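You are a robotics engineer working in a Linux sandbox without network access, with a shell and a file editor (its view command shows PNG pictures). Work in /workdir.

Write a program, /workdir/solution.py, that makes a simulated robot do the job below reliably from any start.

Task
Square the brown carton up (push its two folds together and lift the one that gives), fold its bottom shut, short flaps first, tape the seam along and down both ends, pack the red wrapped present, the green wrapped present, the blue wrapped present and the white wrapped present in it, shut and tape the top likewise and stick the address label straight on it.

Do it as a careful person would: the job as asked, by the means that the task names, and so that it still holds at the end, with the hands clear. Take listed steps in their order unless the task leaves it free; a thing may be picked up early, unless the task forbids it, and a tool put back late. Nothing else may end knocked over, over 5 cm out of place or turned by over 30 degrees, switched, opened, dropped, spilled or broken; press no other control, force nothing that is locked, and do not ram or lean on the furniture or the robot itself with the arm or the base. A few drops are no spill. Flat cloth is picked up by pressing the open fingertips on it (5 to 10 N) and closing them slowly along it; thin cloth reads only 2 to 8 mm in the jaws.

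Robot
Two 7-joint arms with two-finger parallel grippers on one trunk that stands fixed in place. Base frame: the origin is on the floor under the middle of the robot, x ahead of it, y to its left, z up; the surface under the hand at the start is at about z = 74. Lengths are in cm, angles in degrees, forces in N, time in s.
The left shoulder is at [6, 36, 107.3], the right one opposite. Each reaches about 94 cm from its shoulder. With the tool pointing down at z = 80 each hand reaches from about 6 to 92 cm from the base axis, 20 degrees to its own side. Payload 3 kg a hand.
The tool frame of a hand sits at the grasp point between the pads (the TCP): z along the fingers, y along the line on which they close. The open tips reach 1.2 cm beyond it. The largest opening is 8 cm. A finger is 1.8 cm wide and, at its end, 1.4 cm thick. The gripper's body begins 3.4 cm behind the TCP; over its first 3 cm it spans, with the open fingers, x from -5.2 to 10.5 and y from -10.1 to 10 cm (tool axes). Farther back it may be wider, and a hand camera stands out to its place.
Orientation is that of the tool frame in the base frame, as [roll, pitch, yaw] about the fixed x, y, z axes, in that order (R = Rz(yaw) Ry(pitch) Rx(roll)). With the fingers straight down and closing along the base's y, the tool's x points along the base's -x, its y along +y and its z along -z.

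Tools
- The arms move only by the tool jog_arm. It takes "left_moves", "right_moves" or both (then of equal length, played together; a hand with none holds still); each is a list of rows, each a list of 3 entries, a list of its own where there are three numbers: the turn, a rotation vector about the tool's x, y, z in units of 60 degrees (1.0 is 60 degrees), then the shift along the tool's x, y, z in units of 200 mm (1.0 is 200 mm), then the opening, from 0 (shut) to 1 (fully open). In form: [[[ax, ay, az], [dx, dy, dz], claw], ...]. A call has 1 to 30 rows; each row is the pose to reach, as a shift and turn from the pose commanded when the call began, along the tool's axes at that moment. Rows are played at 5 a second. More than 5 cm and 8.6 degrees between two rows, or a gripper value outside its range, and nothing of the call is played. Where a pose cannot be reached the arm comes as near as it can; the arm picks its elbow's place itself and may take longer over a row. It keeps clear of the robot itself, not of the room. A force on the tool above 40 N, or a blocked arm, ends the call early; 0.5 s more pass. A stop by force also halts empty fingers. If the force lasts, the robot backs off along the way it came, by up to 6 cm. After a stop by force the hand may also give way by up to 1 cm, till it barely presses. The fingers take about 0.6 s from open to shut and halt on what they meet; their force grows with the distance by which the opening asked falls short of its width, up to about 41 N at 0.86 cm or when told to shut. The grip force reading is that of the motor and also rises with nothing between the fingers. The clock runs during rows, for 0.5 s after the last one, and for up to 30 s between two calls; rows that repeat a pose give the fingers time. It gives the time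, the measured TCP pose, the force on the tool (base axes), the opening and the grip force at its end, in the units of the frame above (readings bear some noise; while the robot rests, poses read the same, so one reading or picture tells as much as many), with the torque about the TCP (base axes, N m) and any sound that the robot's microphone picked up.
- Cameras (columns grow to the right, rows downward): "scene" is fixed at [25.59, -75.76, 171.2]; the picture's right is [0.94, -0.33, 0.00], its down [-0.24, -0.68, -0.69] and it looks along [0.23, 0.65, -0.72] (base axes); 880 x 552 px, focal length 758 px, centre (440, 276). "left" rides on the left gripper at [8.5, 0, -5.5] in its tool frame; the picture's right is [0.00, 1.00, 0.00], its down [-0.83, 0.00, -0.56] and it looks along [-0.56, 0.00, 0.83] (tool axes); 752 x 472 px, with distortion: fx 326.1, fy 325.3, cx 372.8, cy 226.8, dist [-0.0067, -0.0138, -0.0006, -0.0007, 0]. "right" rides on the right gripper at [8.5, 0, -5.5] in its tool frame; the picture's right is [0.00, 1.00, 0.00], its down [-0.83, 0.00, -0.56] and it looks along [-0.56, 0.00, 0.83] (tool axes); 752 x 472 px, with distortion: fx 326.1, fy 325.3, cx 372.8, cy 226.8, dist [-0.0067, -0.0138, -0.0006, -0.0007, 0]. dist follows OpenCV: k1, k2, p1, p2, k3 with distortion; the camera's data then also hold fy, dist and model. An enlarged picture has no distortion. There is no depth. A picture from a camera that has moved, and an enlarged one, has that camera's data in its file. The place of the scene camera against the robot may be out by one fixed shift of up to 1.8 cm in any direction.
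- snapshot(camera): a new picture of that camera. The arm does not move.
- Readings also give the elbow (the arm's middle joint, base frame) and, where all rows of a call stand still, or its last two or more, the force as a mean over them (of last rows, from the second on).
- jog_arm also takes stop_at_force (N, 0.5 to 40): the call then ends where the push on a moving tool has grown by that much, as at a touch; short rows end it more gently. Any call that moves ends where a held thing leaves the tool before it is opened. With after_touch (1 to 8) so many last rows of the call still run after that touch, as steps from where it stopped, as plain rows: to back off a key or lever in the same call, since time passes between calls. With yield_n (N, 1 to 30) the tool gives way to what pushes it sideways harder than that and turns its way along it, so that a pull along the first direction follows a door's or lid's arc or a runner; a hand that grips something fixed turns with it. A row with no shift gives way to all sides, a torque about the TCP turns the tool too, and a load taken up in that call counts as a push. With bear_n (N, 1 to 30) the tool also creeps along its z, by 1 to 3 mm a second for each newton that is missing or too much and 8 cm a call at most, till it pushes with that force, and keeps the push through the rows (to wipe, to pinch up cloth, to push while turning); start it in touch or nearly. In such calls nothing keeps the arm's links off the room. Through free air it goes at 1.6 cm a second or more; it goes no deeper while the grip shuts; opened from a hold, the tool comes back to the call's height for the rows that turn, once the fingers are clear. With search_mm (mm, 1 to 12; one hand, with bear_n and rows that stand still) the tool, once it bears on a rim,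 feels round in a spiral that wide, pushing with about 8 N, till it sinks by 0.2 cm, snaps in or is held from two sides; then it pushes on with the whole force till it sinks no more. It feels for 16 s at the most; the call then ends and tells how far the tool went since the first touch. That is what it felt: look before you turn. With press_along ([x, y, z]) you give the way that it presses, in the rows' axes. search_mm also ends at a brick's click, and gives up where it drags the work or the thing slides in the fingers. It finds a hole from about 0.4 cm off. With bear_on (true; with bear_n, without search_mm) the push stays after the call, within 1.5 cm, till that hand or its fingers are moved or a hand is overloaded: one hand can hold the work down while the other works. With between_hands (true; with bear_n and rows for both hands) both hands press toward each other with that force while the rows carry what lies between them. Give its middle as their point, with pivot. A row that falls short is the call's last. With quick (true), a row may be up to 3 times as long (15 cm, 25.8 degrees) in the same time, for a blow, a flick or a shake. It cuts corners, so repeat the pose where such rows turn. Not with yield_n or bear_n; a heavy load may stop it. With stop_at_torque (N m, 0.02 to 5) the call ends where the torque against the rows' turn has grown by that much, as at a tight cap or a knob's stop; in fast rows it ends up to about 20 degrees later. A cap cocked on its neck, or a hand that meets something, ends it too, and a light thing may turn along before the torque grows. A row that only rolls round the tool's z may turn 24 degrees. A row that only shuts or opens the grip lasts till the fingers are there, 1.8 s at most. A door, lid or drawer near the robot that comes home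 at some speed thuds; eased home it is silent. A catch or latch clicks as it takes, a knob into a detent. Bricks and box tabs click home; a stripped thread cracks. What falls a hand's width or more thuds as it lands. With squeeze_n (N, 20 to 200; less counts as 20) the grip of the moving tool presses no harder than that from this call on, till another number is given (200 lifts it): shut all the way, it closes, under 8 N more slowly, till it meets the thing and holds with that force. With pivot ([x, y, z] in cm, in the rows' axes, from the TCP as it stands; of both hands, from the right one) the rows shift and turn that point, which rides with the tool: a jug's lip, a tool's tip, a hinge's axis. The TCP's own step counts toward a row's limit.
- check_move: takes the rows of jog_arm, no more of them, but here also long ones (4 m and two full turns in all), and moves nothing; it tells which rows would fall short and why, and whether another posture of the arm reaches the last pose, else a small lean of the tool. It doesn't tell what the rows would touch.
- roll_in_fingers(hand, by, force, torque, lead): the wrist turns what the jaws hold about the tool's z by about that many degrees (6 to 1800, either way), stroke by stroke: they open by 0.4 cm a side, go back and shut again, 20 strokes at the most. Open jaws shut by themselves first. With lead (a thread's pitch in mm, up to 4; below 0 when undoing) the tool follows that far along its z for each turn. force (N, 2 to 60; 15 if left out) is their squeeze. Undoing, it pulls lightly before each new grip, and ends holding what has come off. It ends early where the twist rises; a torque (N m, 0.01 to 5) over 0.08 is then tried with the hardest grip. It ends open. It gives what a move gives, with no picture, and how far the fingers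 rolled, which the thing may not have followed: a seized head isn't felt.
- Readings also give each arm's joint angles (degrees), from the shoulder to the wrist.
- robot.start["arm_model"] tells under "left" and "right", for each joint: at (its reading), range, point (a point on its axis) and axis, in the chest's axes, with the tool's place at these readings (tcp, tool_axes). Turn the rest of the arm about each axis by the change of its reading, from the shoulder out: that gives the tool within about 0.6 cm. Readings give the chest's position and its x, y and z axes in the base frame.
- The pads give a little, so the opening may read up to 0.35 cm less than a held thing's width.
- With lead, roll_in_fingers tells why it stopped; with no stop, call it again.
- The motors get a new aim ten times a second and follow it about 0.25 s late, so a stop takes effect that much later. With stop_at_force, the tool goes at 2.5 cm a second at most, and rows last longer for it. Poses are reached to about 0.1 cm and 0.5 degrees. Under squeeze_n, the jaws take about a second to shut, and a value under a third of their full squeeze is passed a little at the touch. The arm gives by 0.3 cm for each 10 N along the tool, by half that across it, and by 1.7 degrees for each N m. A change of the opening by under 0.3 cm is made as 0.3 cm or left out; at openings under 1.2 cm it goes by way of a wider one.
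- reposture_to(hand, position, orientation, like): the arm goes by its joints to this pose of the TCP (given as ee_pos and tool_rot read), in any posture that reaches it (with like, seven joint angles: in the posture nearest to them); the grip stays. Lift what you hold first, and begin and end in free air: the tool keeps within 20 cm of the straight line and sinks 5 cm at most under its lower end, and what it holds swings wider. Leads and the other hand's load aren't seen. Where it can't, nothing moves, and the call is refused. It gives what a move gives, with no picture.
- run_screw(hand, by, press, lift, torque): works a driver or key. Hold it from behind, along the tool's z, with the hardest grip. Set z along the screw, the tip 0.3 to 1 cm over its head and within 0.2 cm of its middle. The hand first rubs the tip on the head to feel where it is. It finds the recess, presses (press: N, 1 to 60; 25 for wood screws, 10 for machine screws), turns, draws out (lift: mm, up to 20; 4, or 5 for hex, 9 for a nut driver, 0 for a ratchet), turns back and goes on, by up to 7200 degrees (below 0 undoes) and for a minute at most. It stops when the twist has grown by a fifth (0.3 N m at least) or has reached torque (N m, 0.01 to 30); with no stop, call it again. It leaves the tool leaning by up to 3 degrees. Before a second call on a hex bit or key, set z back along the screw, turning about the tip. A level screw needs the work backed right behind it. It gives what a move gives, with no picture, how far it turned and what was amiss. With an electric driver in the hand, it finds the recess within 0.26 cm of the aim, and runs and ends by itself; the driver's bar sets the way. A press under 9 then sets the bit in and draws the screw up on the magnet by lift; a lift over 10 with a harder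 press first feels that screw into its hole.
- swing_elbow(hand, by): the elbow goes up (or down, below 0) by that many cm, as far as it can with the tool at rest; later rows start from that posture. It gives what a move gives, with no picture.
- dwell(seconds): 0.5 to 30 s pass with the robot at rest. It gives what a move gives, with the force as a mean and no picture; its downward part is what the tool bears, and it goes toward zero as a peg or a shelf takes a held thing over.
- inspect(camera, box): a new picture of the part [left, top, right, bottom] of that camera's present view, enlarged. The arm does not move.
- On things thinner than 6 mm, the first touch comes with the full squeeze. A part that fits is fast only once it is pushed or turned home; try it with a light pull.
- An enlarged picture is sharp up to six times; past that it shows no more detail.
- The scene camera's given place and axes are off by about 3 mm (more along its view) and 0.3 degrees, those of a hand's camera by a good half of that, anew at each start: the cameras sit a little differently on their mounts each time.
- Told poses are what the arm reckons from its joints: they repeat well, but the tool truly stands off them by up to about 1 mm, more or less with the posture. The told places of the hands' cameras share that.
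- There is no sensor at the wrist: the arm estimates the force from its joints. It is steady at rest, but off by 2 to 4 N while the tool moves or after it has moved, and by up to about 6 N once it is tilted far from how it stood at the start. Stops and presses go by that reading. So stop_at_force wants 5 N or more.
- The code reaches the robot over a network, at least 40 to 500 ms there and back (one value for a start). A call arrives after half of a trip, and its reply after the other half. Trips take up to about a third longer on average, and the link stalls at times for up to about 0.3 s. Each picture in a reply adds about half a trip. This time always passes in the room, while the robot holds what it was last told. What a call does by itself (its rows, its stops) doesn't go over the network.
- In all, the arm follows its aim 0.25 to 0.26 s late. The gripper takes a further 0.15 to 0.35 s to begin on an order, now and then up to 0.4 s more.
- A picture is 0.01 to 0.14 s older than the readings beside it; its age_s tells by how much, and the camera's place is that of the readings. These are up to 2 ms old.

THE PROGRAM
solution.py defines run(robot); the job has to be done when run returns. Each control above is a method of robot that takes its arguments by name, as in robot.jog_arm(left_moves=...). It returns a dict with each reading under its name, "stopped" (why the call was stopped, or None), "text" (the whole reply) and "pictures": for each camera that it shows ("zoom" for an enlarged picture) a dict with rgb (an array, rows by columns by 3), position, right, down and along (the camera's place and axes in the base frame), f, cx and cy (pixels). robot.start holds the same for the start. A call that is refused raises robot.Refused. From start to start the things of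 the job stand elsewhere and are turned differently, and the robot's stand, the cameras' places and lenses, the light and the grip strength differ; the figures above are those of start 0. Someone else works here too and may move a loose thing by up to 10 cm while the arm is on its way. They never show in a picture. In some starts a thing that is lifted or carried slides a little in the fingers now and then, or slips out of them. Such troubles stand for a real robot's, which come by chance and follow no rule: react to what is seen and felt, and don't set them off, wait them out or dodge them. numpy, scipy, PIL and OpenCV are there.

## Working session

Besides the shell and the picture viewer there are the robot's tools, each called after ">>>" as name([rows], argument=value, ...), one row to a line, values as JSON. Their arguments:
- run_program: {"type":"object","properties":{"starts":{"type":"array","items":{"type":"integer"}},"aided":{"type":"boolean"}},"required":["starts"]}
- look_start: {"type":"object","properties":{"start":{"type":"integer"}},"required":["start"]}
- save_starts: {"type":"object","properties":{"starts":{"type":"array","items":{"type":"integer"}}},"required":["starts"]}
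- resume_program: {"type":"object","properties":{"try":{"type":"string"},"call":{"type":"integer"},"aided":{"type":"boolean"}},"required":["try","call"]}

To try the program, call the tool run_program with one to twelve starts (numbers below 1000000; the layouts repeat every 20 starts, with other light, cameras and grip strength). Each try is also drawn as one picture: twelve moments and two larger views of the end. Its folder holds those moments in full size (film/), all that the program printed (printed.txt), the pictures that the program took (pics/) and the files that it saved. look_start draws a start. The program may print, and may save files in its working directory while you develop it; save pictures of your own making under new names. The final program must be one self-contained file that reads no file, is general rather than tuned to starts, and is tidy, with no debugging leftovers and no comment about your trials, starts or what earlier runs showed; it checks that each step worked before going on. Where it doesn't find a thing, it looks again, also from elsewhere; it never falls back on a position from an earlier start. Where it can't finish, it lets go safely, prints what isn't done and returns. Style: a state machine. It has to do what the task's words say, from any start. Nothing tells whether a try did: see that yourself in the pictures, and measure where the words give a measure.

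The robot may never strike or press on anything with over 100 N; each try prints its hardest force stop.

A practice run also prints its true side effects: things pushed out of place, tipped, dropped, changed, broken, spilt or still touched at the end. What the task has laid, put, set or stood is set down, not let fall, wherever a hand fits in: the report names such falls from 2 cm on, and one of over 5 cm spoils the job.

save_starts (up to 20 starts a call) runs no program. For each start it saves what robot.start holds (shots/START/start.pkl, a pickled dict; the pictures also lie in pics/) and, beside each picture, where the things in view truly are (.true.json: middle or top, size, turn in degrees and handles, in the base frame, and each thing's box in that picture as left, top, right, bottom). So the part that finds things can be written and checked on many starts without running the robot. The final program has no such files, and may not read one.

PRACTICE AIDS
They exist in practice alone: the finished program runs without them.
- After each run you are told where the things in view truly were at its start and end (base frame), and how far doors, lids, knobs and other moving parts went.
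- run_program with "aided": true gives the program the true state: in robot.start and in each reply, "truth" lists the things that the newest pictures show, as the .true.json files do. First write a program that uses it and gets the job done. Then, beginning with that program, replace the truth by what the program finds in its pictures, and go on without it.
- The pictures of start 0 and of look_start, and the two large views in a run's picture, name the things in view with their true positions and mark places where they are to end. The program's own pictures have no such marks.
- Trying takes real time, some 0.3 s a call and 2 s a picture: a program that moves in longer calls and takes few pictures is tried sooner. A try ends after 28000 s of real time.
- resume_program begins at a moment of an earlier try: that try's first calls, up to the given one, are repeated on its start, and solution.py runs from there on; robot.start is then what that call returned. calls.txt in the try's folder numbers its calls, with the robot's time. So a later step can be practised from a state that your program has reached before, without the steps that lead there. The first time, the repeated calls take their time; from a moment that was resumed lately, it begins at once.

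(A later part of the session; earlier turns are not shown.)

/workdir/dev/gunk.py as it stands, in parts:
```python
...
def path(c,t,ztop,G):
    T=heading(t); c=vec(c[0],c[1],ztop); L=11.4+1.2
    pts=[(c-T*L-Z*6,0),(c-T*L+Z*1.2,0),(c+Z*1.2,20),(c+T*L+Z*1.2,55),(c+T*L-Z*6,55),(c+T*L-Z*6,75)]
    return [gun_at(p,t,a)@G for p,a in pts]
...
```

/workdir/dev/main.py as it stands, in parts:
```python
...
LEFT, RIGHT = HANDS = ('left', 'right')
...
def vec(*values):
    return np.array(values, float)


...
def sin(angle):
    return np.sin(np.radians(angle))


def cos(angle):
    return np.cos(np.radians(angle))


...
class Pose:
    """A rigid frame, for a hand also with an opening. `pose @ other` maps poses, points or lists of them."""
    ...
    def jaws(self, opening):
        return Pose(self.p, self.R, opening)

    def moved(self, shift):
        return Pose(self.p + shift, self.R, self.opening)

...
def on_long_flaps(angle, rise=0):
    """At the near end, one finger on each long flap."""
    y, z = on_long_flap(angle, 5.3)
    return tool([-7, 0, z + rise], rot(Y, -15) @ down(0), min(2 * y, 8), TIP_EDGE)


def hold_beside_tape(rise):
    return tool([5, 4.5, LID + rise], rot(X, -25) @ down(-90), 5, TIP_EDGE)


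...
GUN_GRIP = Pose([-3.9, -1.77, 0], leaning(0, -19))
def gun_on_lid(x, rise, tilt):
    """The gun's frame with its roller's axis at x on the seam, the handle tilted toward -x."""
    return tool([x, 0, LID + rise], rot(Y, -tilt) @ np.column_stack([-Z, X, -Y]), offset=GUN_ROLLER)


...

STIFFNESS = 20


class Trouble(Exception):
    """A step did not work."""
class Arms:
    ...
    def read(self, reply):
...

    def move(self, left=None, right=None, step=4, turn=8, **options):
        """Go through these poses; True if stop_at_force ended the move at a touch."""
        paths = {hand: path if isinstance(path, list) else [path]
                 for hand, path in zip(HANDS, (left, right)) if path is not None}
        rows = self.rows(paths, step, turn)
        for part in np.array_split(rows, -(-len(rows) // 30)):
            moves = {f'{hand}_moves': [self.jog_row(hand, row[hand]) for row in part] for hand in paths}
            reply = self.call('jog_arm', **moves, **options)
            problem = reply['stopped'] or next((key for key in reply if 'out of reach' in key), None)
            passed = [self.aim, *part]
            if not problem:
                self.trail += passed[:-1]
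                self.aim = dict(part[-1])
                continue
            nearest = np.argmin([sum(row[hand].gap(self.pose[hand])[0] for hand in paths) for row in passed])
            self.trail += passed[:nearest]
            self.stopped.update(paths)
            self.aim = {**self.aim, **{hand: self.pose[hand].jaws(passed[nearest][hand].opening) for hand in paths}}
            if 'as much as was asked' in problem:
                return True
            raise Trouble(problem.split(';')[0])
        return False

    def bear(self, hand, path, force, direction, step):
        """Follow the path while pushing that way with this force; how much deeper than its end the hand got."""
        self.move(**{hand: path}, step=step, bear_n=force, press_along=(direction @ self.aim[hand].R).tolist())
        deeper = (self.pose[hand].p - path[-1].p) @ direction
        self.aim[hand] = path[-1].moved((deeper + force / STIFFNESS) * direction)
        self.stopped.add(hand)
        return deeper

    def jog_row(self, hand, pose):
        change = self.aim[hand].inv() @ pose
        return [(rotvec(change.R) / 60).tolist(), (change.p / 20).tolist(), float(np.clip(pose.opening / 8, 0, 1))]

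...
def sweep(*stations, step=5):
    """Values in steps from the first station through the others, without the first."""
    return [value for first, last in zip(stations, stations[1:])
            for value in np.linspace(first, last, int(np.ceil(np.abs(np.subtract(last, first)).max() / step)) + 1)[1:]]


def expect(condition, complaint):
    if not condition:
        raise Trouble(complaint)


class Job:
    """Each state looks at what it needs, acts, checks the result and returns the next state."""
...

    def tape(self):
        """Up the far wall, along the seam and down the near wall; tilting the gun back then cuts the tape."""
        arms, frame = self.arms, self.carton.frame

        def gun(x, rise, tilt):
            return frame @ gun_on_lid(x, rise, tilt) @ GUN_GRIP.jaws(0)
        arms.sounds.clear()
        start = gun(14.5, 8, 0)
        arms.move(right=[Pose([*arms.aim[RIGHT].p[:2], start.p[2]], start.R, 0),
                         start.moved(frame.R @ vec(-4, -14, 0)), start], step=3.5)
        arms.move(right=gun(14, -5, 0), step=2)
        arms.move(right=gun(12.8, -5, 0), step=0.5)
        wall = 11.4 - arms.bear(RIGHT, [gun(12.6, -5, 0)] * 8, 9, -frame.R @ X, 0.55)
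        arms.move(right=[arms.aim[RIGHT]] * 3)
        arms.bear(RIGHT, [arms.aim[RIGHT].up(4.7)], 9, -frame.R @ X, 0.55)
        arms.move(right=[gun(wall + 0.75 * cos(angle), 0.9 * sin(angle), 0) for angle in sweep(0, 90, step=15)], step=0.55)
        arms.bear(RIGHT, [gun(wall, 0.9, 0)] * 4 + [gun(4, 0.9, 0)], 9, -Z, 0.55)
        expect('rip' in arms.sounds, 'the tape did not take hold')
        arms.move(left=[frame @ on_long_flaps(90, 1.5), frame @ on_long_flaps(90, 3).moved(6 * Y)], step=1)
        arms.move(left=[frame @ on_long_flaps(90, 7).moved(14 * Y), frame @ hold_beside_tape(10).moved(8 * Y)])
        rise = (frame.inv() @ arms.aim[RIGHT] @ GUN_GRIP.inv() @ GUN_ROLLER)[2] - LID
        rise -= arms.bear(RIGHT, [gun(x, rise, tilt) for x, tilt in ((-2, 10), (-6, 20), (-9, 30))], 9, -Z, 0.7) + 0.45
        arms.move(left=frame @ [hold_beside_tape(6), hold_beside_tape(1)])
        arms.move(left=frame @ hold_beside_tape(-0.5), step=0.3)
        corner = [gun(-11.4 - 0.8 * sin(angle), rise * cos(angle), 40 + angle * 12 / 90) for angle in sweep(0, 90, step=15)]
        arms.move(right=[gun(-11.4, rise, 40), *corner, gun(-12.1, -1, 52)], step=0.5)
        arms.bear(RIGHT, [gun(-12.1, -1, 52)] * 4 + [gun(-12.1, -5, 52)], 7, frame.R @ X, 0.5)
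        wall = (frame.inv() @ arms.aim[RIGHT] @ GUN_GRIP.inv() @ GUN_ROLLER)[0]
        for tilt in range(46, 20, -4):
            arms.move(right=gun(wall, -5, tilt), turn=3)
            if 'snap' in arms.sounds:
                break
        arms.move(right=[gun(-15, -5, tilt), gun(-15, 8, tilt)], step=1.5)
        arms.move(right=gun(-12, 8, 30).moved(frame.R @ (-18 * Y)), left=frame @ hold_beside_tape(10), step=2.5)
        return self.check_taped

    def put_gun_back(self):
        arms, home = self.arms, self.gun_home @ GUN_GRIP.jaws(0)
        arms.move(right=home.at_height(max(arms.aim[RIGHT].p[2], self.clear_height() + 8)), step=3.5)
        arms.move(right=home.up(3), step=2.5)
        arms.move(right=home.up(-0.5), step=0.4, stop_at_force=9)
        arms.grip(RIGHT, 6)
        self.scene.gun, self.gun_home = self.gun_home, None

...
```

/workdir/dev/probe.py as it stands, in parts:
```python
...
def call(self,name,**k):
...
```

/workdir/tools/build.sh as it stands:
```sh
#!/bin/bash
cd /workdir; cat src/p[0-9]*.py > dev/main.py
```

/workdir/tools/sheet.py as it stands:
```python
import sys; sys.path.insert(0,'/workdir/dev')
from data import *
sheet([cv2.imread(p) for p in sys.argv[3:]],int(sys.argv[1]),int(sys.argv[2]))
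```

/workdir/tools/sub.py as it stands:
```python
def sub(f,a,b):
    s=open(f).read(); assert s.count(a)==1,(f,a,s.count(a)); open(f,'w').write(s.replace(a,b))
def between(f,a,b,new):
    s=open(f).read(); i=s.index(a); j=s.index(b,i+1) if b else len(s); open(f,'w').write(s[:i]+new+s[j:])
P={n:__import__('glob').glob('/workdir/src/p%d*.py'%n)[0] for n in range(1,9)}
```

```bash
cd /workdir; cat > /tmp/ed.py <<'EOF'
from sub import *
between(P[8],"    def tape(self):","    def put_gun_back(self):",'''    def tape(self):
        """Up the far wall, along the seam and down the near wall; tilting the gun back then cuts the tape."""
        arms, frame = self.arms, self.carton.frame

        def gun(x, rise, tilt):
            return frame @ gun_on_lid(x, rise, tilt) @ GUN_GRIP.jaws(0)

        def roll(stations, rise):
            """Along the lid, keeping the roller's push at about 9 N."""
            for x, tilt in stations:
                arms.move(right=gun(x, rise, tilt), step=0.7)
                rise += np.clip((arms.force[RIGHT][2] - weight - 9) / 25, -0.3, 0.3)
            return rise
        arms.sounds.clear()
        start = gun(14.5, 8, 0)
        arms.move(right=[Pose([*arms.aim[RIGHT].p[:2], start.p[2]], start.R, 0),
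                         start.moved(frame.R @ vec(-4, -14, 0)), start])
        arms.move(right=gun(14, -5, 0), step=2)
        weight = arms.force[RIGHT][2]
        for wall in (11.9, 11.6, 11.3, 11):
            arms.move(right=gun(wall, -5, 0), step=0.3)
            if 'rip' in arms.sounds:
                break
        corner = [gun(wall - 0.6 + 0.65 * cos(angle), 0.8 * sin(angle), 0) for angle in sweep(0, 90, step=15)]
        arms.move(right=[gun(wall, -0.3, 0), *corner], step=0.55)
        rise = roll(((10, 0), (9, 0), (7, 0), (4, 0)), 0.8)
        expect('rip' in arms.sounds, 'the tape did not take hold')
        arms.move(left=[frame @ on_long_flaps(90, 1.5), frame @ on_long_flaps(90, 3).moved(6 * Y)], step=1)
        arms.move(left=[frame @ on_long_flaps(90, 7).moved(14 * Y), frame @ hold_beside_tape(10).moved(8 * Y)])
        rise = roll(((1, 5), (-2, 10), (-6, 20), (-9, 30)), rise)
        arms.move(left=frame @ [hold_beside_tape(6), hold_beside_tape(1)], step=2.5)
        arms.move(left=frame @ hold_beside_tape(-0.5), step=0.3)
        rise = roll(((-11, 40),), rise)
        corner = [gun(-11.3 - 0.7 * sin(angle), rise * cos(angle), 40 + angle / 6) for angle in sweep(0, 90, step=15)]
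        arms.move(right=[*corner, gun(-11.8, -1, 55)], step=0.5)
        arms.move(right=gun(-11.8, -3, 55), step=0.5)
        arms.move(right=gun(-11.8, -5, 55), step=0.5)
        for tilt in range(46, 20, -4):
            arms.move(right=gun(-11.8, -5, tilt), turn=3)
            if 'snap' in arms.sounds:
                break
        arms.move(right=[gun(-15, -5, tilt), gun(-15, 8, tilt)], step=1.5)
        arms.move(right=gun(-12, 8, 30).moved(frame.R @ (-18 * Y)), left=frame @ hold_beside_tape(10), step=2.5)
        return self.check_taped

''')
between(P[7],"    def bear(self","    def jog_row","")
sub(P[7],"STIFFNESS = 20\n\n\n","")
sub(P[7],"right=None, step=4, turn=8","right=None, step=3.5, turn=8")
EOF
cd tools; python3 -c "import sys; sys.path.insert(0,'.'); exec(open('/tmp/ed.py').read())"; bash build.sh; cd ..
cat > dev/exp.py <<'EOF'
from probe import *
import probe
from PIL import Image
def zoom(job,point,half=14,camera='scene'):
    r=job.arms.robot; c=r.start['pictures'].get('scene') if 'pictures' in r.start else None
    P=vec(25.59,-75.76,171.2); A=np.array([[0.94,-0.33,0],[-0.24,-0.68,-0.69],[0.23,0.65,-0.72]]); l=A@(point-P); uv=l[:2]/l[2]*758+(440,276); h=half*758/l[2]
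    job.arms.call('inspect',camera='scene',box=[int(uv[0]-h*1.4),int(uv[1]-h),int(uv[0]+h*1.4),int(uv[1]+h)])
c0=Job.check_taped
def check_taped(self):
    r=c0(self); zoom(self,self.carton.frame.p-3*Z); return r
Job.check_taped=check_taped
EOF
cat solution.py
```

```text
import sys; sys.path.insert(0,'/workdir/dev')
import probe, exp
def run(robot):
    probe.run(robot,stop=lambda name,job: name in('look_again','turn_over'))
```

>>> resume_program(try="runs/048_start3", call=78, aided=true)

```text
start 3: the program ran to its end; ended at 250 s after 39 calls; force stops 0; side effects: none; picture: runs/053_start3/film.png
truly, at the start (base frame, cm): brown carton middle [68.6, 6.0, 74.2], turned -87.0 degrees; wrapped present middle [55.0, 27.5, 76.5], turned 93.0 degrees; brown carton inside top [64.2, 5.8, 81.8], turned -87.0 degrees; wrapped present middle [55.1, 37.5, 76.7], turned 86.0 degrees; wrapped present middle [63.4, 27.4, 76.2], turned 88.0 degrees; wrapped present middle [63.5, 37.4, 76.4], turned 95.0 degrees; address label middle [83.7, 26.4, 81.5], turned -79.0 degrees; present board middle [59.3, 32.4, 74.4], turned 90.0 degrees; brown carton back bottom flap middle [60.4, -9.4, 75.1], turned to 0.0 degrees (shut 90.0, open 0.0); brown carton right bottom flap middle [61.0, -12.9, 74.4], turned to -0.0 degrees (shut 90.0, open 0.0); brown carton back wall middle [69.3, -9.0, 75.1], turned to 178.0 degrees (shut 90.0, open 0.0); brown carton right wall middle [69.5, -12.5, 74.4], turned to 2.0 degrees (shut 90.0, open 0.0); brown carton front bottom flap middle [59.7, 5.6, 74.2], turned to 0.0 degrees (shut 90.0, open 0.0); brown carton left bottom flap middle [60.0, 9.1, 74.8], turned to 0.0 degrees (shut 90.0, open 0.0); brown carton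 left wall middle [68.5, 9.5, 74.8], turned to 2.0 degrees (shut 90.0, open 0.0); brown carton back top flap middle [78.2, -8.5, 75.1], turned to 0.0 degrees (shut 90.0, open 0.0)
truly, at the end (base frame, cm): brown carton middle [60.4, 8.2, 86.6], turned -178.0 degrees; wrapped present middle [55.0, 27.5, 76.5], turned 93.0 degrees; brown carton inside top [60.8, 0.6, 91.1], turned -178.0 degrees; wrapped present middle [55.1, 37.5, 76.7], turned 86.0 degrees; wrapped present middle [63.4, 27.4, 76.2], turned 88.0 degrees; wrapped present middle [63.5, 37.4, 76.4], turned 95.0 degrees; address label middle [83.7, 26.4, 81.5], turned -79.0 degrees; brown carton back bottom flap middle [60.3, -3.3, 91.7], turned to 90.2 degrees (shut 90.0, open 0.0); brown carton front bottom flap middle [60.6, 4.4, 91.7], turned to 90.3 degrees (shut 90.0, open 0.0); brown carton right bottom flap middle [53.1, 0.1, 91.3], turned to 90.0 degrees (shut 90.0, open 0.0); brown carton left bottom flap middle [67.8, 1.0, 91.3], turned to 90.0 degrees (shut 90.0, open 0.0); brown carton back wall middle [60.4, -7.1, 86.6], turned to 92.6 degrees (shut 90.0, open 0.0); brown carton right wall middle [49.3, 0.1, 86.6], turned to 87.4 degrees (shut 90.0, open 0.0); brown carton left wall middle [71.6, 1.0, 86.6], turned to 87.4 degrees (shut 90.0, open 0.0); brown carton front top flap middle [60.4, 8.2, 77.8], turned to 1.3 degrees (shut 90.0, open 0.0); brown carton back top flap middle [60.4, -7.1, 77.8], turned to 0.4 degrees (shut 90.0, open 0.0)
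truly, parts that move: brown carton back bottom flap turns from 90 (shut) to 0 (open) degrees: 0 at the start, 0 to 90.2 on the way, 90.2 at the end; brown carton right bottom flap turns from 90 (shut) to 0 (open) degrees: -0 at the start, -0 to 90 on the way, 90 at the end; brown carton back wall turns from 90 (shut) to 0 (open) degrees: 178 at the start, 92.6 to 178 on the way, 92.6 at the end; brown carton right wall turns from 90 (shut) to 0 (open) degrees: 2 at the start, 2 to 87.4 on the way, 87.4 at the end; brown carton front bottom flap turns from 90 (shut) to 0 (open) degrees: 0 at the start, 0 to 90.3 on the way, 90.3 at the end; brown carton left bottom flap turns from 90 (shut) to 0 (open) degrees: 0 at the start, 0 to 90 on the way, 90 at the end; brown carton left wall turns from 90 (shut) to 0 (open) degrees: 2 at the start, 2 to 87.4 on the way, 87.4 at the end; brown carton back top flap turns from 90 (shut) to 0 (open) degrees: 0 at the start, 0 to 0.6 on the way, 0.4 at the end
```

```bash
cd /workdir; grep -h "tape:" runs/053_start3/log.txt | cut -d'|' -f1,2 | sed 's/r\[.*\] F\[[-0-9,]*\]//; s/q\[[-0-9,]*\]//' | cut -c1-170; cat runs/053_start3/brief.txt; ls runs/053_start3/pics | tail -3
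```

```text
#86 t184  tape:1260 rolle o2.2 g23 
#87 t186  tape:1262 rolle o2.2 g23 
#88 t188  tape:1265 rolle o2.23 g23  heard:rip
#89 t191  tape:1269 rolle o2.23 g22  heard:rip, rip
#90 t192  tape:1270 rolle o2.2 g23 
#91 t193  tape:1270 rolle o2.2 g23  heard:rip
#92 t195  tape:1270 rolle o2.2 g23  heard:rip
#93 t196  tape:1270 rolle o2.2 g23  heard:rip
#94 t199  tape:1272 | l[53.5,6.5,96.3] F[0,1,0] o4.82 g0 
#95 t202  tape:1273 | l[64.9,12.8,103.4] F[0,1,0] o4.82 g0 
#96 t204  tape:1274 rolle o2.2 g23  heard:rip
#97 t206  tape:1274 rolle o2.2 g23  heard:rip
#98 t209  tape:1274 rolle o2.2 g23  heard:rip, rip
#99 t212  tape:1274 rolle o2.2 g23  heard:rip, rip
#100 t213  tape:1275 | l[65.0,4.7,94.4] F[1,1,1] o4.82 g0 
#101 t215  tape:1276 | l[65.0,4.8,93.3] F[-2,1,8] o4.82 g0 
#102 t217  tape:1277 rolle o2.2 g23 
#103 t222  tape:1279 rolle o2.2 g23  heard:rip
#104 t223  tape:1280 rolle o2.2 g23 
#105 t224  tape:1281 rolle o2.23 g22 
#106 t226  tape:1283 rolle o2.23 g23 
#107 t227  tape:1283 rolle o2.23 g23  heard:snap
#108 t230  tape:1286 rolle o2.23 g23 
#109 t233  tape:1287 | l[65.0,4.8,103.4] F[1,1,0] o5.11 g0  roller[-11.98,-17.9,8.07]FK[2,0,-6]M[0.26,0.51,0.26] 
>take_gun #78 t162 
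>tape #85 t178 
>check_taped #109 t233 
 #116 carton [60.6,0.8,1.9] z91 sh4 L[91,91] S[90,90] m0.81 | err [0.2,0.2,0.0] -0.1 th87 [90,90,90,90]
>turn_over #117 t249 
END #117 t249 real240 elbow34/59 margin(13, 'rJ4#105') done3
148_right.png
149_zoom.json
149_zoom.png
```

```bash
cd /workdir; grep -h "roller" runs/053_start3/log.txt | sed 's/| r\[[^]]*\] F\[[-0-9,]*\]//; s/q\[[-0-9,]*\]//' | cut -c1-150
```

```text
#86 t184  tape:1260 roller[14.67,0.07,8.03]FK[2,1,-5]M[0.28,0.21,0.18]  o2.2 g23 
#87 t186  tape:1262 roller[14.03,-0.06,-4.99]FK[0,0,-5]M[0.15,0.15,-0.01]  o2.2 g23 
#88 t188  tape:1265 roller[12.54,-0.15,-4.99]FK[5,-1,-6]M[0.24,-0.55,0.05]  o2.23 g23  heard:rip
#89 t191  tape:1269 roller[11.64,-0.02,1.0]FK[3,2,-4]M[0.35,-0.33,0.0]  o2.23 g22  heard:rip, rip
#90 t192  tape:1270 roller[9.94,0.09,1.17]FK[1,1,3]M[0.08,0.35,0.02]  o2.2 g23 
#91 t193  tape:1270 roller[8.9,0.07,1.16]FK[3,0,5]M[0.2,0.44,0.08]  o2.2 g23  heard:rip
#92 t195  tape:1270 roller[6.91,0.13,1.16]FK[3,1,2]M[0.41,0.4,0.23]  o2.2 g23  heard:rip
#93 t196  tape:1270 roller[3.95,0.04,1.16]FK[3,1,6]M[0.19,0.38,0.08]  o2.2 g23  heard:rip
#96 t204  tape:1274 roller[0.89,0.11,1.14]FK[1,-1,4]M[0.23,0.15,-0.03]  o2.2 g23  heard:rip
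#97 t206  tape:1274 roller[-2.04,0.05,1.16]FK[2,2,4]M[0.15,-0.04,-0.12]  o2.2 g23  heard:rip
#98 t209  tape:1274 roller[-5.84,0.04,1.13]FK[2,1,3]M[-0.09,-0.13,0.0]  o2.2 g23  heard:rip, rip
#99 t212  tape:1274 roller[-8.9,0.03,1.11]FK[2,1,2]M[0.04,-0.13,0.29]  o2.2 g23  heard:rip, rip
#102 t217  tape:1277 roller[-10.77,0.01,1.06]FK[2,-1,3]M[0.0,-0.39,0.03]  o2.2 g23 
#103 t222  tape:1279 roller[-12.05,0.02,-1.24]FK[-1,2,-5]M[0.25,0.85,0.13]  o2.2 g23  heard:rip
#104 t223  tape:1280 roller[-12.03,0.05,-3.19]FK[-3,0,-6]M[0.28,0.51,-0.13]  o2.2 g23 
#105 t224  tape:1281 roller[-11.98,0.08,-5.14]FK[-2,1,-5]M[0.15,0.64,0.1]  o2.23 g22 
#106 t226  tape:1283 roller[-11.85,-0.04,-5.0]FK[-1,0,-7]M[0.24,0.46,-0.11]  o2.23 g23 
#107 t227  tape:1283 roller[-11.9,0.0,-4.99]FK[0,1,-5]M[0.13,0.45,0.24]  o2.23 g23  heard:snap
#108 t230  tape:1286 roller[-14.96,0.03,8.11]FK[-1,1,-6]M[0.25,0.31,-0.11]  o2.23 g23 
#109 t233  tape:1287 | l[65.0,4.8,103.4] F[1,1,0] o5.11 g0  roller[-11.98,-17.9,8.07]FK[2,0,-6]M[0.26,0.51,0.26]  o2.23 g23 q[27,-40,-19,156,73,59,36]
```

View /workdir/runs/053_start3/pics/149_zoom.png

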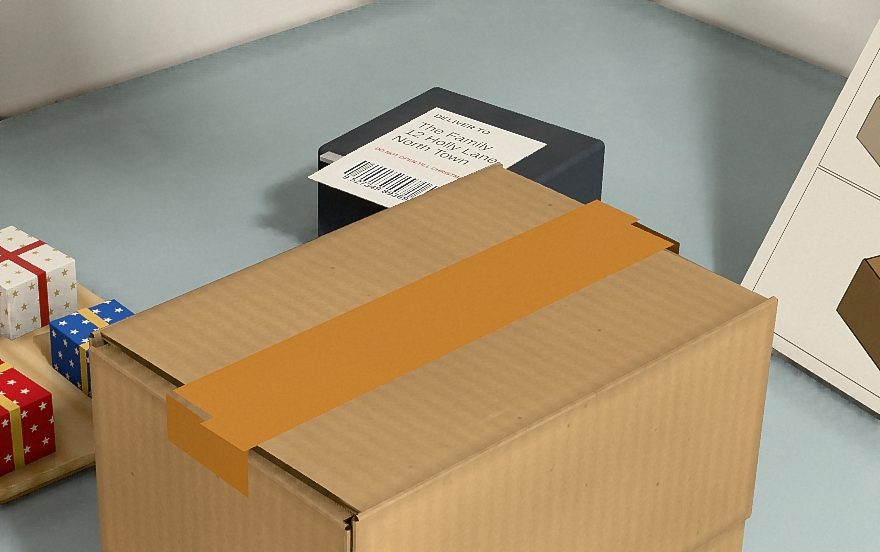

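```bash
cd /workdir; ls runs/028*/pics | tail -8; ls runs/027*/pics | tail -8;  ls runs/037*/pics | tail -8; grep -n -i "rip\|snap" runs/028*/log.txt | cut -c1-200 | head -30; ls runs/053_start3/pics | tail -8
```

```text
179_left.json
179_left.png
183_right.json
183_right.png
184_zoom.json
184_zoom.png
187_zoom.json
187_zoom.png
159_left.json
159_left.png
160_zoom.json
160_zoom.png
169_zoom.json
169_zoom.png
171_left.json
171_left.png
361_right.json
361_right.png
376_left.json
376_left.png
391_left.json
391_left.png
392_left.json
392_left.png
7:#140 t=212.7 grip 
105_right.json
105_right.png
147_left.json
147_left.png
148_right.json
148_right.png
149_zoom.json
149_zoom.png
```

```bash
cd /workdir; python3 tools/sheet.py 3 1500 runs/028*/pics/184_zoom.png runs/028*/pics/187_zoom.png runs/028*/pics/179_left.png runs/027*/pics/169_zoom.png runs/053_start3/pics/147_left.png runs/053_start3/pics/148_right.png; cat runs/028*/log.txt | cut -c1-200 | head -30
```

```text
#137 t=207.3  
    r P([58.92, -45.54, 101.96] z[-0.01, -0.0, -1.0] x[-0.99, -0.16, 0.01]) err [0.08, 0.09, 0.06] 0.4 F[-0.6, 0.6, -5.7] M[-0.39, 0.19, -0.05] o2.18 g34.0 q[-51, 2, 41, 124, -2, 54, -18]
#138 t=209.1  
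    r P([58.87, -45.55, 78.84] z[-0.0, -0.0, -1.0] x[-0.99, -0.16, 0.0]) err [0.03, 0.08, -0.06] 0.2 F[0.4, -0.9, -5.1] M[-0.13, 0.25, 0.06] o2.18 g33.4 q[-41, 32, 28, 127, -32, 28, 3]
#139 t=210.6  
    r P([58.86, -45.62, 77.12] z[0.01, 0.0, -1.0] x[-0.99, -0.16, -0.01]) err [0.02, 0.01, 0.22] 0.6 F[1.9, 1.0, 1.2] M[-0.21, -0.11, 0.09] o2.18 g34.1 q[-41, 35, 27, 126, -35, 26, 5]
#140 t=212.7 grip 
    r P([58.79, -45.6, 77.11] z[0.01, 0.0, -1.0] x[-0.99, -0.16, -0.01]) err [-0.05, 0.03, 0.21] 0.8 F[2.4, 0.0, 0.8] M[0.0, 0.1, 0.02] o6.01 g0.0 q[-41, 34, 27, 127, -35, 25, 5]
#141 t=214.4  
    r P([58.84, -45.66, 98.72] z[-0.0, 0.0, -1.0] x[-0.99, -0.16, 0.0]) err [0.0, -0.03, -0.18] 0.1 F[2.6, -0.6, -0.7] M[0.05, 0.32, 0.08] o6.01 g0.1 q[-54, 6, 44, 127, -5, 50, -16]
#143 t=216.4  
    l P([50.09, 10.04, 111.95] z[0.0, -0.0, -1.0] x[-1.0, -0.0, 0.0]) err [0.09, 0.04, -0.05] 0.1 F[-1.0, 0.4, 1.0] M[0.02, -0.11, 0.01] o4.95 g0.1 q[-49, -28, 69, 119, 28, 74, 9]
#144 t=222.5  
    r P([72.72, -8.29, 100.46] z[-0.22, 0.07, -0.97] x[0.93, -0.29, -0.23]) err [-0.02, 0.03, -0.03] 0.2 F[-0.5, -0.4, -0.6] M[-0.04, -0.12, -0.02] o6.01 g0.2 q[-10, 60, 61, 58, -38, 92, -125]
#147 t=225.8  
    r P([60.01, -30.03, 107.99] z[0.0, -0.0, -1.0] x[-0.0, -1.0, 0.0]) err [0.01, -0.03, -0.01] 0.2 F[3.0, 0.8, 0.5] M[-0.08, 0.29, -0.11] o6.01 g0.1 q[-85, 14, 96, 118, -16, 64, -72]
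#148 t=228.9  
    r P([44.99, -44.99, 104.95] z[0.01, -0.0, -1.0] x[-1.0, 0.0, -0.01]) err [-0.01, 0.01, -0.05] 0.3 F[0.8, 0.8, 0.8] M[0.06, 0.07, -0.02] o6.01 g0.0 q[-141, 37, 132, 146, -30, 64, 11]
  [149] truth : red tape gun [63.3, -43.1, 76.9] y9.0 t0 | front T 1.2 | back wall 92.2 | right wall 87.8 | left wall 87.8 | back B 90.0 | front B 90.0 | left B 89.7 | right B 89.7 | brown carton [54.
SAVED j call 149Traceback (most recent call last):
  File "/workdir/tools/sheet.py", line 3, in <module>
    sheet([cv2.imread(p) for p in sys.argv[3:]],int(sys.argv[1]),int(sys.argv[2]))
    ~~~~~^^^^^^^^^^^^^^^^^^^^^^^^^^^^^^^^^^^^^^^^^^^^^^^^^^^^^^^^^^^^^^^^^^^^^^^^^
  File "/workdir/dev/data.py", line 30, in sheet
    cv2.imwrite(path,np.vstack([np.hstack(ims[i:i+cols]) for i in range(0,len(ims),cols)]))
                                ~~~~~~~~~^^^^^^^^^^^^^^^
    return _nx.concatenate(arrs, 1, dtype=dtype, casting=casting)
           ~~~~~~~~~~~~~~~^^^^^^^^^^^^^^^^^^^^^^^^^^^^^^^^^^^^^^^
ValueError: all the input array dimensions except for the concatenation axis must match exactly, but along dimension 0, the array at index 0 has size 941 and the array at index 1 has size 940
```

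View /workdir/view/m.png

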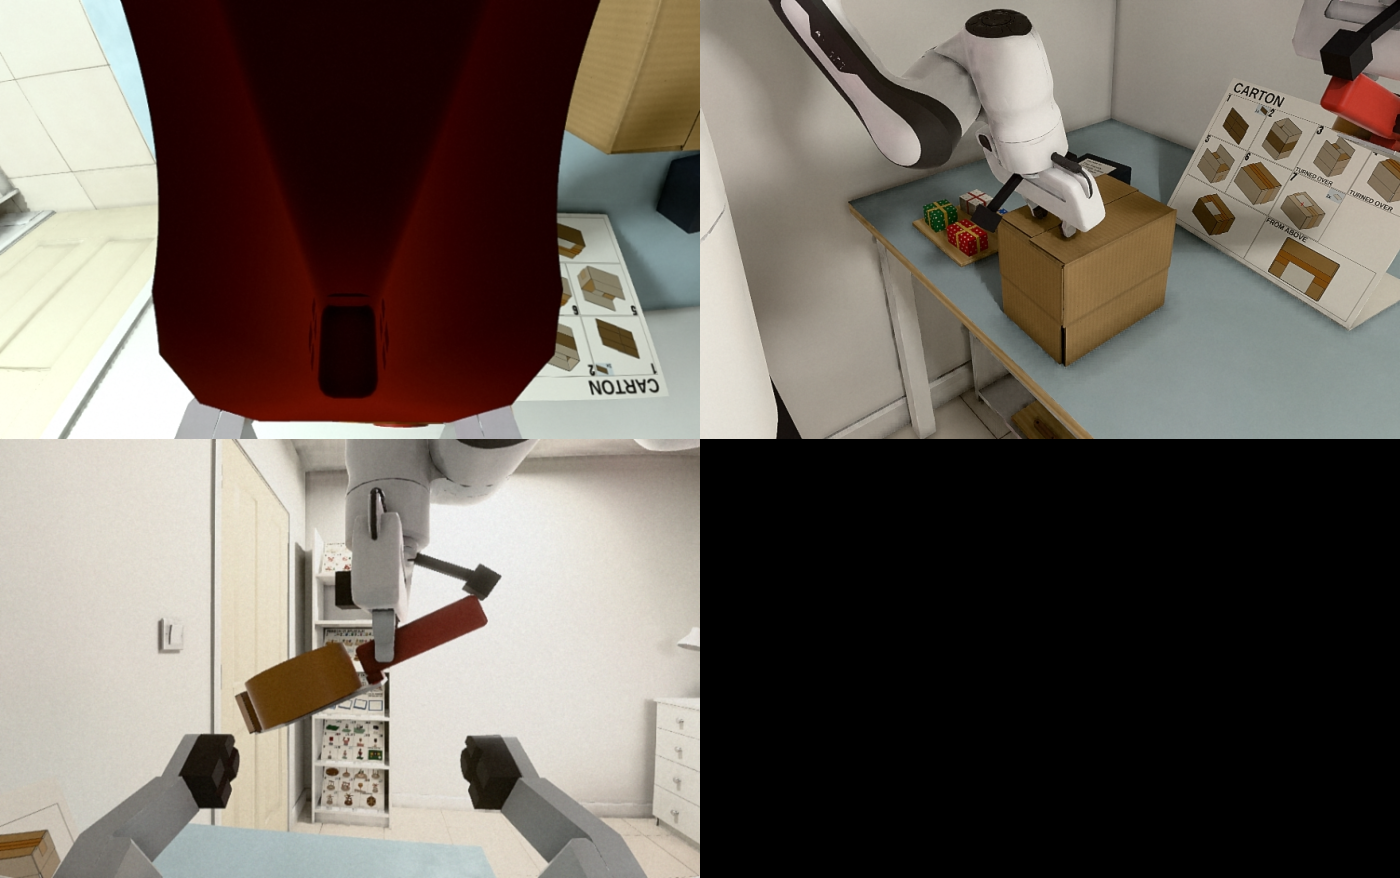

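```bash
cd /workdir; sed -n 24,31p dev/data.py; cat > tools/sheet.py <<'EOF'
import sys, cv2, numpy as np
cols,width=int(sys.argv[1]),int(sys.argv[2]); w=width//cols; h=int(w*0.627)
ims=[cv2.resize(cv2.imread(p),(w,h),interpolation=cv2.INTER_AREA) for p in sys.argv[3:]]
while len(ims)%cols: ims.append(np.zeros_like(ims[0]))
cv2.imwrite('/workdir/view/m.png',np.vstack([np.hstack(ims[i:i+cols]) for i in range(0,len(ims),cols)]))
EOF
python3 tools/sheet.py 3 1500 runs/028*/pics/184_zoom.png runs/028*/pics/187_zoom.png runs/028*/pics/179_left.png runs/027*/pics/169_zoom.png runs/053_start3/pics/147_left.png runs/053_start3/pics/148_right.png
```

```text
        c=cam.load(v.path); im=cv2.undistort(c['rgb'],*cam.KD(c))[...,::-1].copy(); im[~v.seen]//=2
    for s in solids: cv2.polylines(im,[cv2.convexHull(np.int32(np.clip(v.project(s),-3000,3000)*8))],True,col,1,cv2.LINE_AA,3)
    return im
def sheet(ims,cols,w,path='/workdir/view/m.png'):
    ims=[cv2.resize(i,(w,w*i.shape[0]//i.shape[1]),interpolation=cv2.INTER_AREA) for i in ims]
    ims+= [ims[0]*0]*(-len(ims)%cols)
    cv2.imwrite(path,np.vstack([np.hstack(ims[i:i+cols]) for i in range(0,len(ims),cols)]))
Q=[]
```

View /workdir/view/m.png

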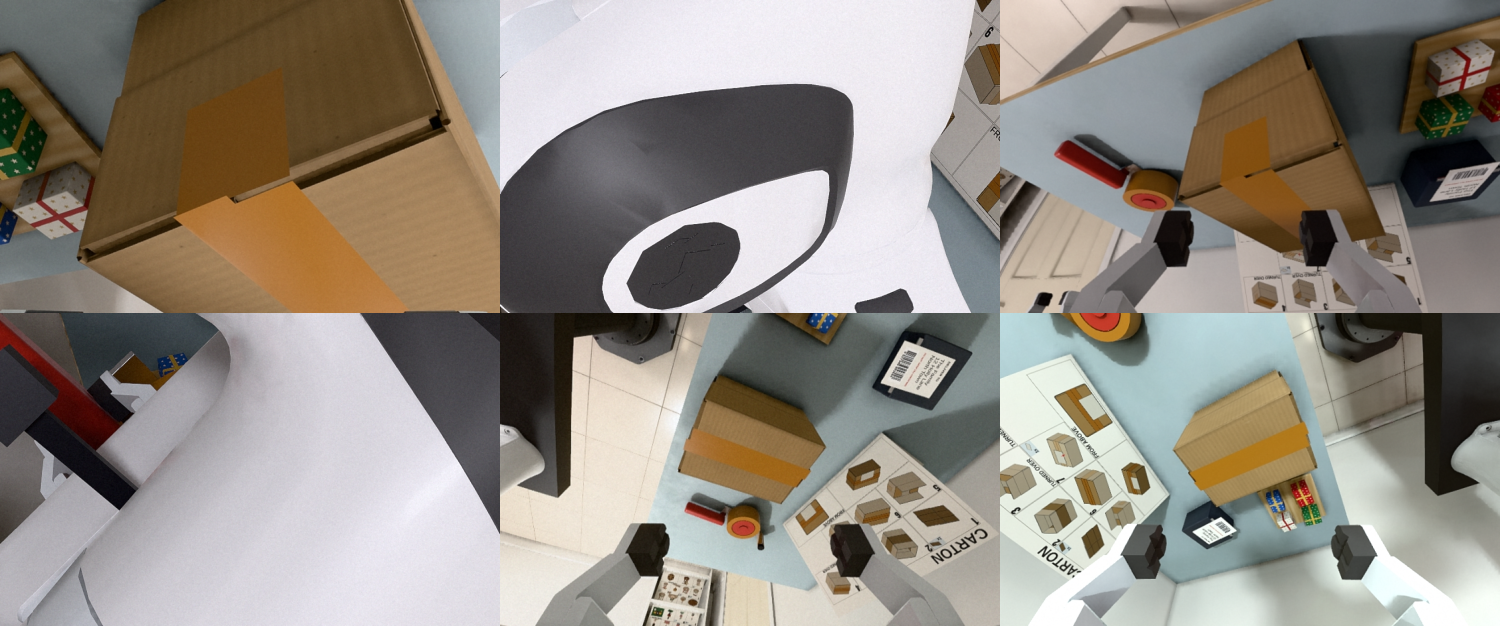

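```bash
cd /workdir; cat > /tmp/ed.py <<'EOF'
from sub import *
between(P[8],"        corner = [gun(-11.3 - 0.7","        arms.move(right=[gun(-15, -5, tilt)",'''        corner = [gun(-11.3 - 0.7 * sin(angle), rise * cos(angle), 45 + angle / 4) for angle in sweep(0, 90, step=15)]
        arms.move(right=[*corner, gun(-11.7, -1, 68)], step=0.5)
        arms.move(right=gun(-11.45, -3, 68), step=0.5)
        arms.move(right=gun(-11.2, -5, 68), step=0.5)
        for tilt in range(58, 20, -4):
            arms.move(right=gun(-11.5, -5, tilt), turn=3)
            if 'snap' in arms.sounds:
                break
''')
EOF
cd tools; python3 -c "import sys; sys.path.insert(0,'.'); exec(open('/tmp/ed.py').read())"; bash build.sh; cd ..
cat > tools/roll.sh <<'EOF'
grep -h "roller" $1/log.txt | sed 's/| r\[[^]]*\] F\[[-0-9,]*\]//; s/tape:[0-9]* roller//' | cut -c1-150
EOF
```

```text
(no output)
```

>>> resume_program(try="runs/048_start3", call=78, aided=true)

```text
start 3: the program ran to its end; ended at 254 s after 42 calls; force stops 0; side effects: none; picture: runs/054_start3/film.png
truly, at the start (base frame, cm): brown carton middle [68.6, 6.0, 74.2], turned -87.0 degrees; wrapped present middle [55.0, 27.5, 76.5], turned 93.0 degrees; brown carton inside top [64.2, 5.8, 81.8], turned -87.0 degrees; wrapped present middle [55.1, 37.5, 76.7], turned 86.0 degrees; wrapped present middle [63.4, 27.4, 76.2], turned 88.0 degrees; wrapped present middle [63.5, 37.4, 76.4], turned 95.0 degrees; address label middle [83.7, 26.4, 81.5], turned -79.0 degrees; present board middle [59.3, 32.4, 74.4], turned 90.0 degrees; brown carton back bottom flap middle [60.4, -9.4, 75.1], turned to 0.0 degrees (shut 90.0, open 0.0); brown carton right bottom flap middle [61.0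, -12.9, 74.4], turned to -0.0 degrees (shut 90.0, open 0.0); brown carton back wall middle [69.3, -9.0, 75.1], turned to 178.0 degrees (shut 90.0, open 0.0); brown carton right wall middle [69.5, -12.5, 74.4], turned to 2.0 degrees (shut 90.0, open 0.0); brown carton front bottom flap middle [59.7, 5.6, 74.2], turned to 0.0 degrees (shut 90.0, open 0.0); brown carton left bottom flap middle [60.0, 9.1, 74.8], turned to 0.0 degrees (shut 90.0, open 0.0); brown carton left wall middle [68.5, 9.5, 74.8], turned to 2.0 degrees (shut 90.0, open 0.0); brown carton back top flap middle [78.2, -8.5, 75.1], turned to 0.0 degrees (shut 90.0, open 0.0)
truly, at the end (base frame, cm): brown carton middle [60.5, 8.2, 86.6], turned -178.0 degrees; wrapped present middle [55.0, 27.5, 76.5], turned 93.0 degrees; brown carton inside top [60.8, 0.5, 91.1], turned -178.0 degrees; wrapped present middle [55.1, 37.5, 76.7], turned 86.0 degrees; wrapped present middle [63.4, 27.4, 76.2], turned 88.0 degrees; wrapped present middle [63.5, 37.4, 76.4], turned 95.0 degrees; address label middle [83.7, 26.4, 81.5], turned -79.0 degrees; brown carton back bottom flap middle [60.3, -3.3, 91.7], turned to 90.3 degrees (shut 90.0, open 0.0); brown carton front bottom flap middle [60.7, 4.4, 91.7], turned to 90.3 degrees (shut 90.0, open 0.0); brown carton right bottom flap middle [53.1, 0.1, 91.3], turned to 90.0 degrees (shut 90.0, open 0.0); brown carton left bottom flap middle [67.8, 1.0, 91.3], turned to 90.0 degrees (shut 90.0, open 0.0); brown carton back wall middle [60.5, -7.2, 86.6], turned to 92.6 degrees (shut 90.0, open 0.0); brown carton right wall middle [49.3, 0.1, 86.6], turned to 87.4 degrees (shut 90.0, open 0.0); brown carton left wall middle [71.7, 1.0, 86.6], turned to 87.4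 degrees (shut 90.0, open 0.0); brown carton back top flap middle [60.5, -7.1, 77.8], turned to 0.6 degrees (shut 90.0, open 0.0); brown carton front top flap middle [60.5, 8.1, 77.8], turned to 1.0 degrees (shut 90.0, open 0.0)
truly, parts that move: brown carton back bottom flap turns from 90 (shut) to 0 (open) degrees: 0 at the start, 0 to 90.3 on the way, 90.3 at the end; brown carton right bottom flap turns from 90 (shut) to 0 (open) degrees: -0 at the start, -0 to 90 on the way, 90 at the end; brown carton back wall turns from 90 (shut) to 0 (open) degrees: 178 at the start, 92.6 to 178 on the way, 92.6 at the end; brown carton right wall turns from 90 (shut) to 0 (open) degrees: 2 at the start, 2 to 87.4 on the way, 87.4 at the end; brown carton front bottom flap turns from 90 (shut) to 0 (open) degrees: 0 at the start, 0 to 90.3 on the way, 90.3 at the end; brown carton left bottom flap turns from 90 (shut) to 0 (open) degrees: 0 at the start, 0 to 90 on the way, 90 at the end; brown carton left wall turns from 90 (shut) to 0 (open) degrees: 2 at the start, 2 to 87.4 on the way, 87.4 at the end; brown carton back top flap turns from 90 (shut) to 0 (open) degrees: 0 at the start, 0 to 0.6 on the way, 0.6 at the end
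```

```bash
cd /workdir; bash tools/roll.sh runs/054_start3 | tail -n +11; cat runs/054_start3/brief.txt; ls runs/054_start3/pics | tail -1
```

```text
#98 t209  [-5.73,0.03,1.13]FK[2,3,4]M[0.16,-0.1,-0.07]  o2.2 g23 q[32,-5,-4,133,96,52,33] heard:rip, rip
#99 t211  [-8.67,0.07,1.08]FK[2,-1,3]M[0.23,-0.42,0.16]  o2.2 g23 q[34,-14,0,144,107,47,17] heard:rip
#102 t217  [-10.71,-0.05,0.99]FK[2,0,2]M[0.12,-0.56,0.11]  o2.2 g23 q[35,-20,3,152,118,45,0] heard:rip
#103 t223  [-12.02,-0.07,-1.32]FK[-3,-1,-6]M[0.05,0.74,-0.03]  o2.2 g23 q[36,-17,9,165,145,56,-48] heard:rip
#104 t225  [-11.81,-0.0,-3.47]FK[-4,2,-5]M[0.1,1.04,0.15]  o2.23 g23 q[36,-12,8,165,146,60,-51] heard:rip
#105 t226  [-11.62,0.01,-5.44]FK[-5,1,-5]M[0.29,0.82,0.12]  o2.27 g23 q[35,-8,8,164,146,63,-54] heard:rip
#106 t228  [-11.43,-0.07,-4.96]FK[1,1,-5]M[0.04,0.42,0.02]  o2.3 g23 q[35,-12,7,161,140,56,-39]
#107 t229  [-11.51,0.02,-4.93]FK[0,2,-4]M[-0.07,0.45,-0.29]  o2.3 g23 q[35,-13,6,160,136,54,-32]
#108 t230  [-11.38,0.03,-4.9]FK[-1,1,-5]M[0.18,0.36,-0.14]  o2.3 g23 q[34,-13,6,158,133,52,-26]
#109 t231  [-11.46,-0.13,-4.96]FK[-1,0,-7]M[0.15,0.34,-0.02]  o2.3 g23 q[34,-13,5,156,130,51,-19]
#110 t232  [-11.44,-0.06,-5.02]FK[1,1,-6]M[0.09,0.41,0.02]  o2.3 g23 q[34,-13,4,155,126,50,-12] heard:snap
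#111 t235  [-15.03,-0.01,8.08]FK[1,0,-6]M[0.28,0.2,-0.03]  o2.27 g23 q[39,-34,7,155,114,37,13]
#112 t237  tape:1287 | l[65.0,4.8,103.3] F[0,1,-1] o5.11 g0 q[6,19,20,104,22,50,-78] roller[-11.93,-18.13,7.98]FK[-1,1,-5]M[0.19,0.24,-0.13]  o2.23 g2
>take_gun #78 t162 
>tape #85 t177 
>check_taped #112 t237 
 #119 carton [60.6,0.8,2.0] z91 sh4 L[91,91] S[91,89] m0.82 | err [0.1,0.3,0.0] 0.0 th87 [90,90,90,90]
>turn_over #120 t253 
END #120 t253 real261 elbow34/59 margin(9, 'rJ4#103') done3
152_zoom.png
```

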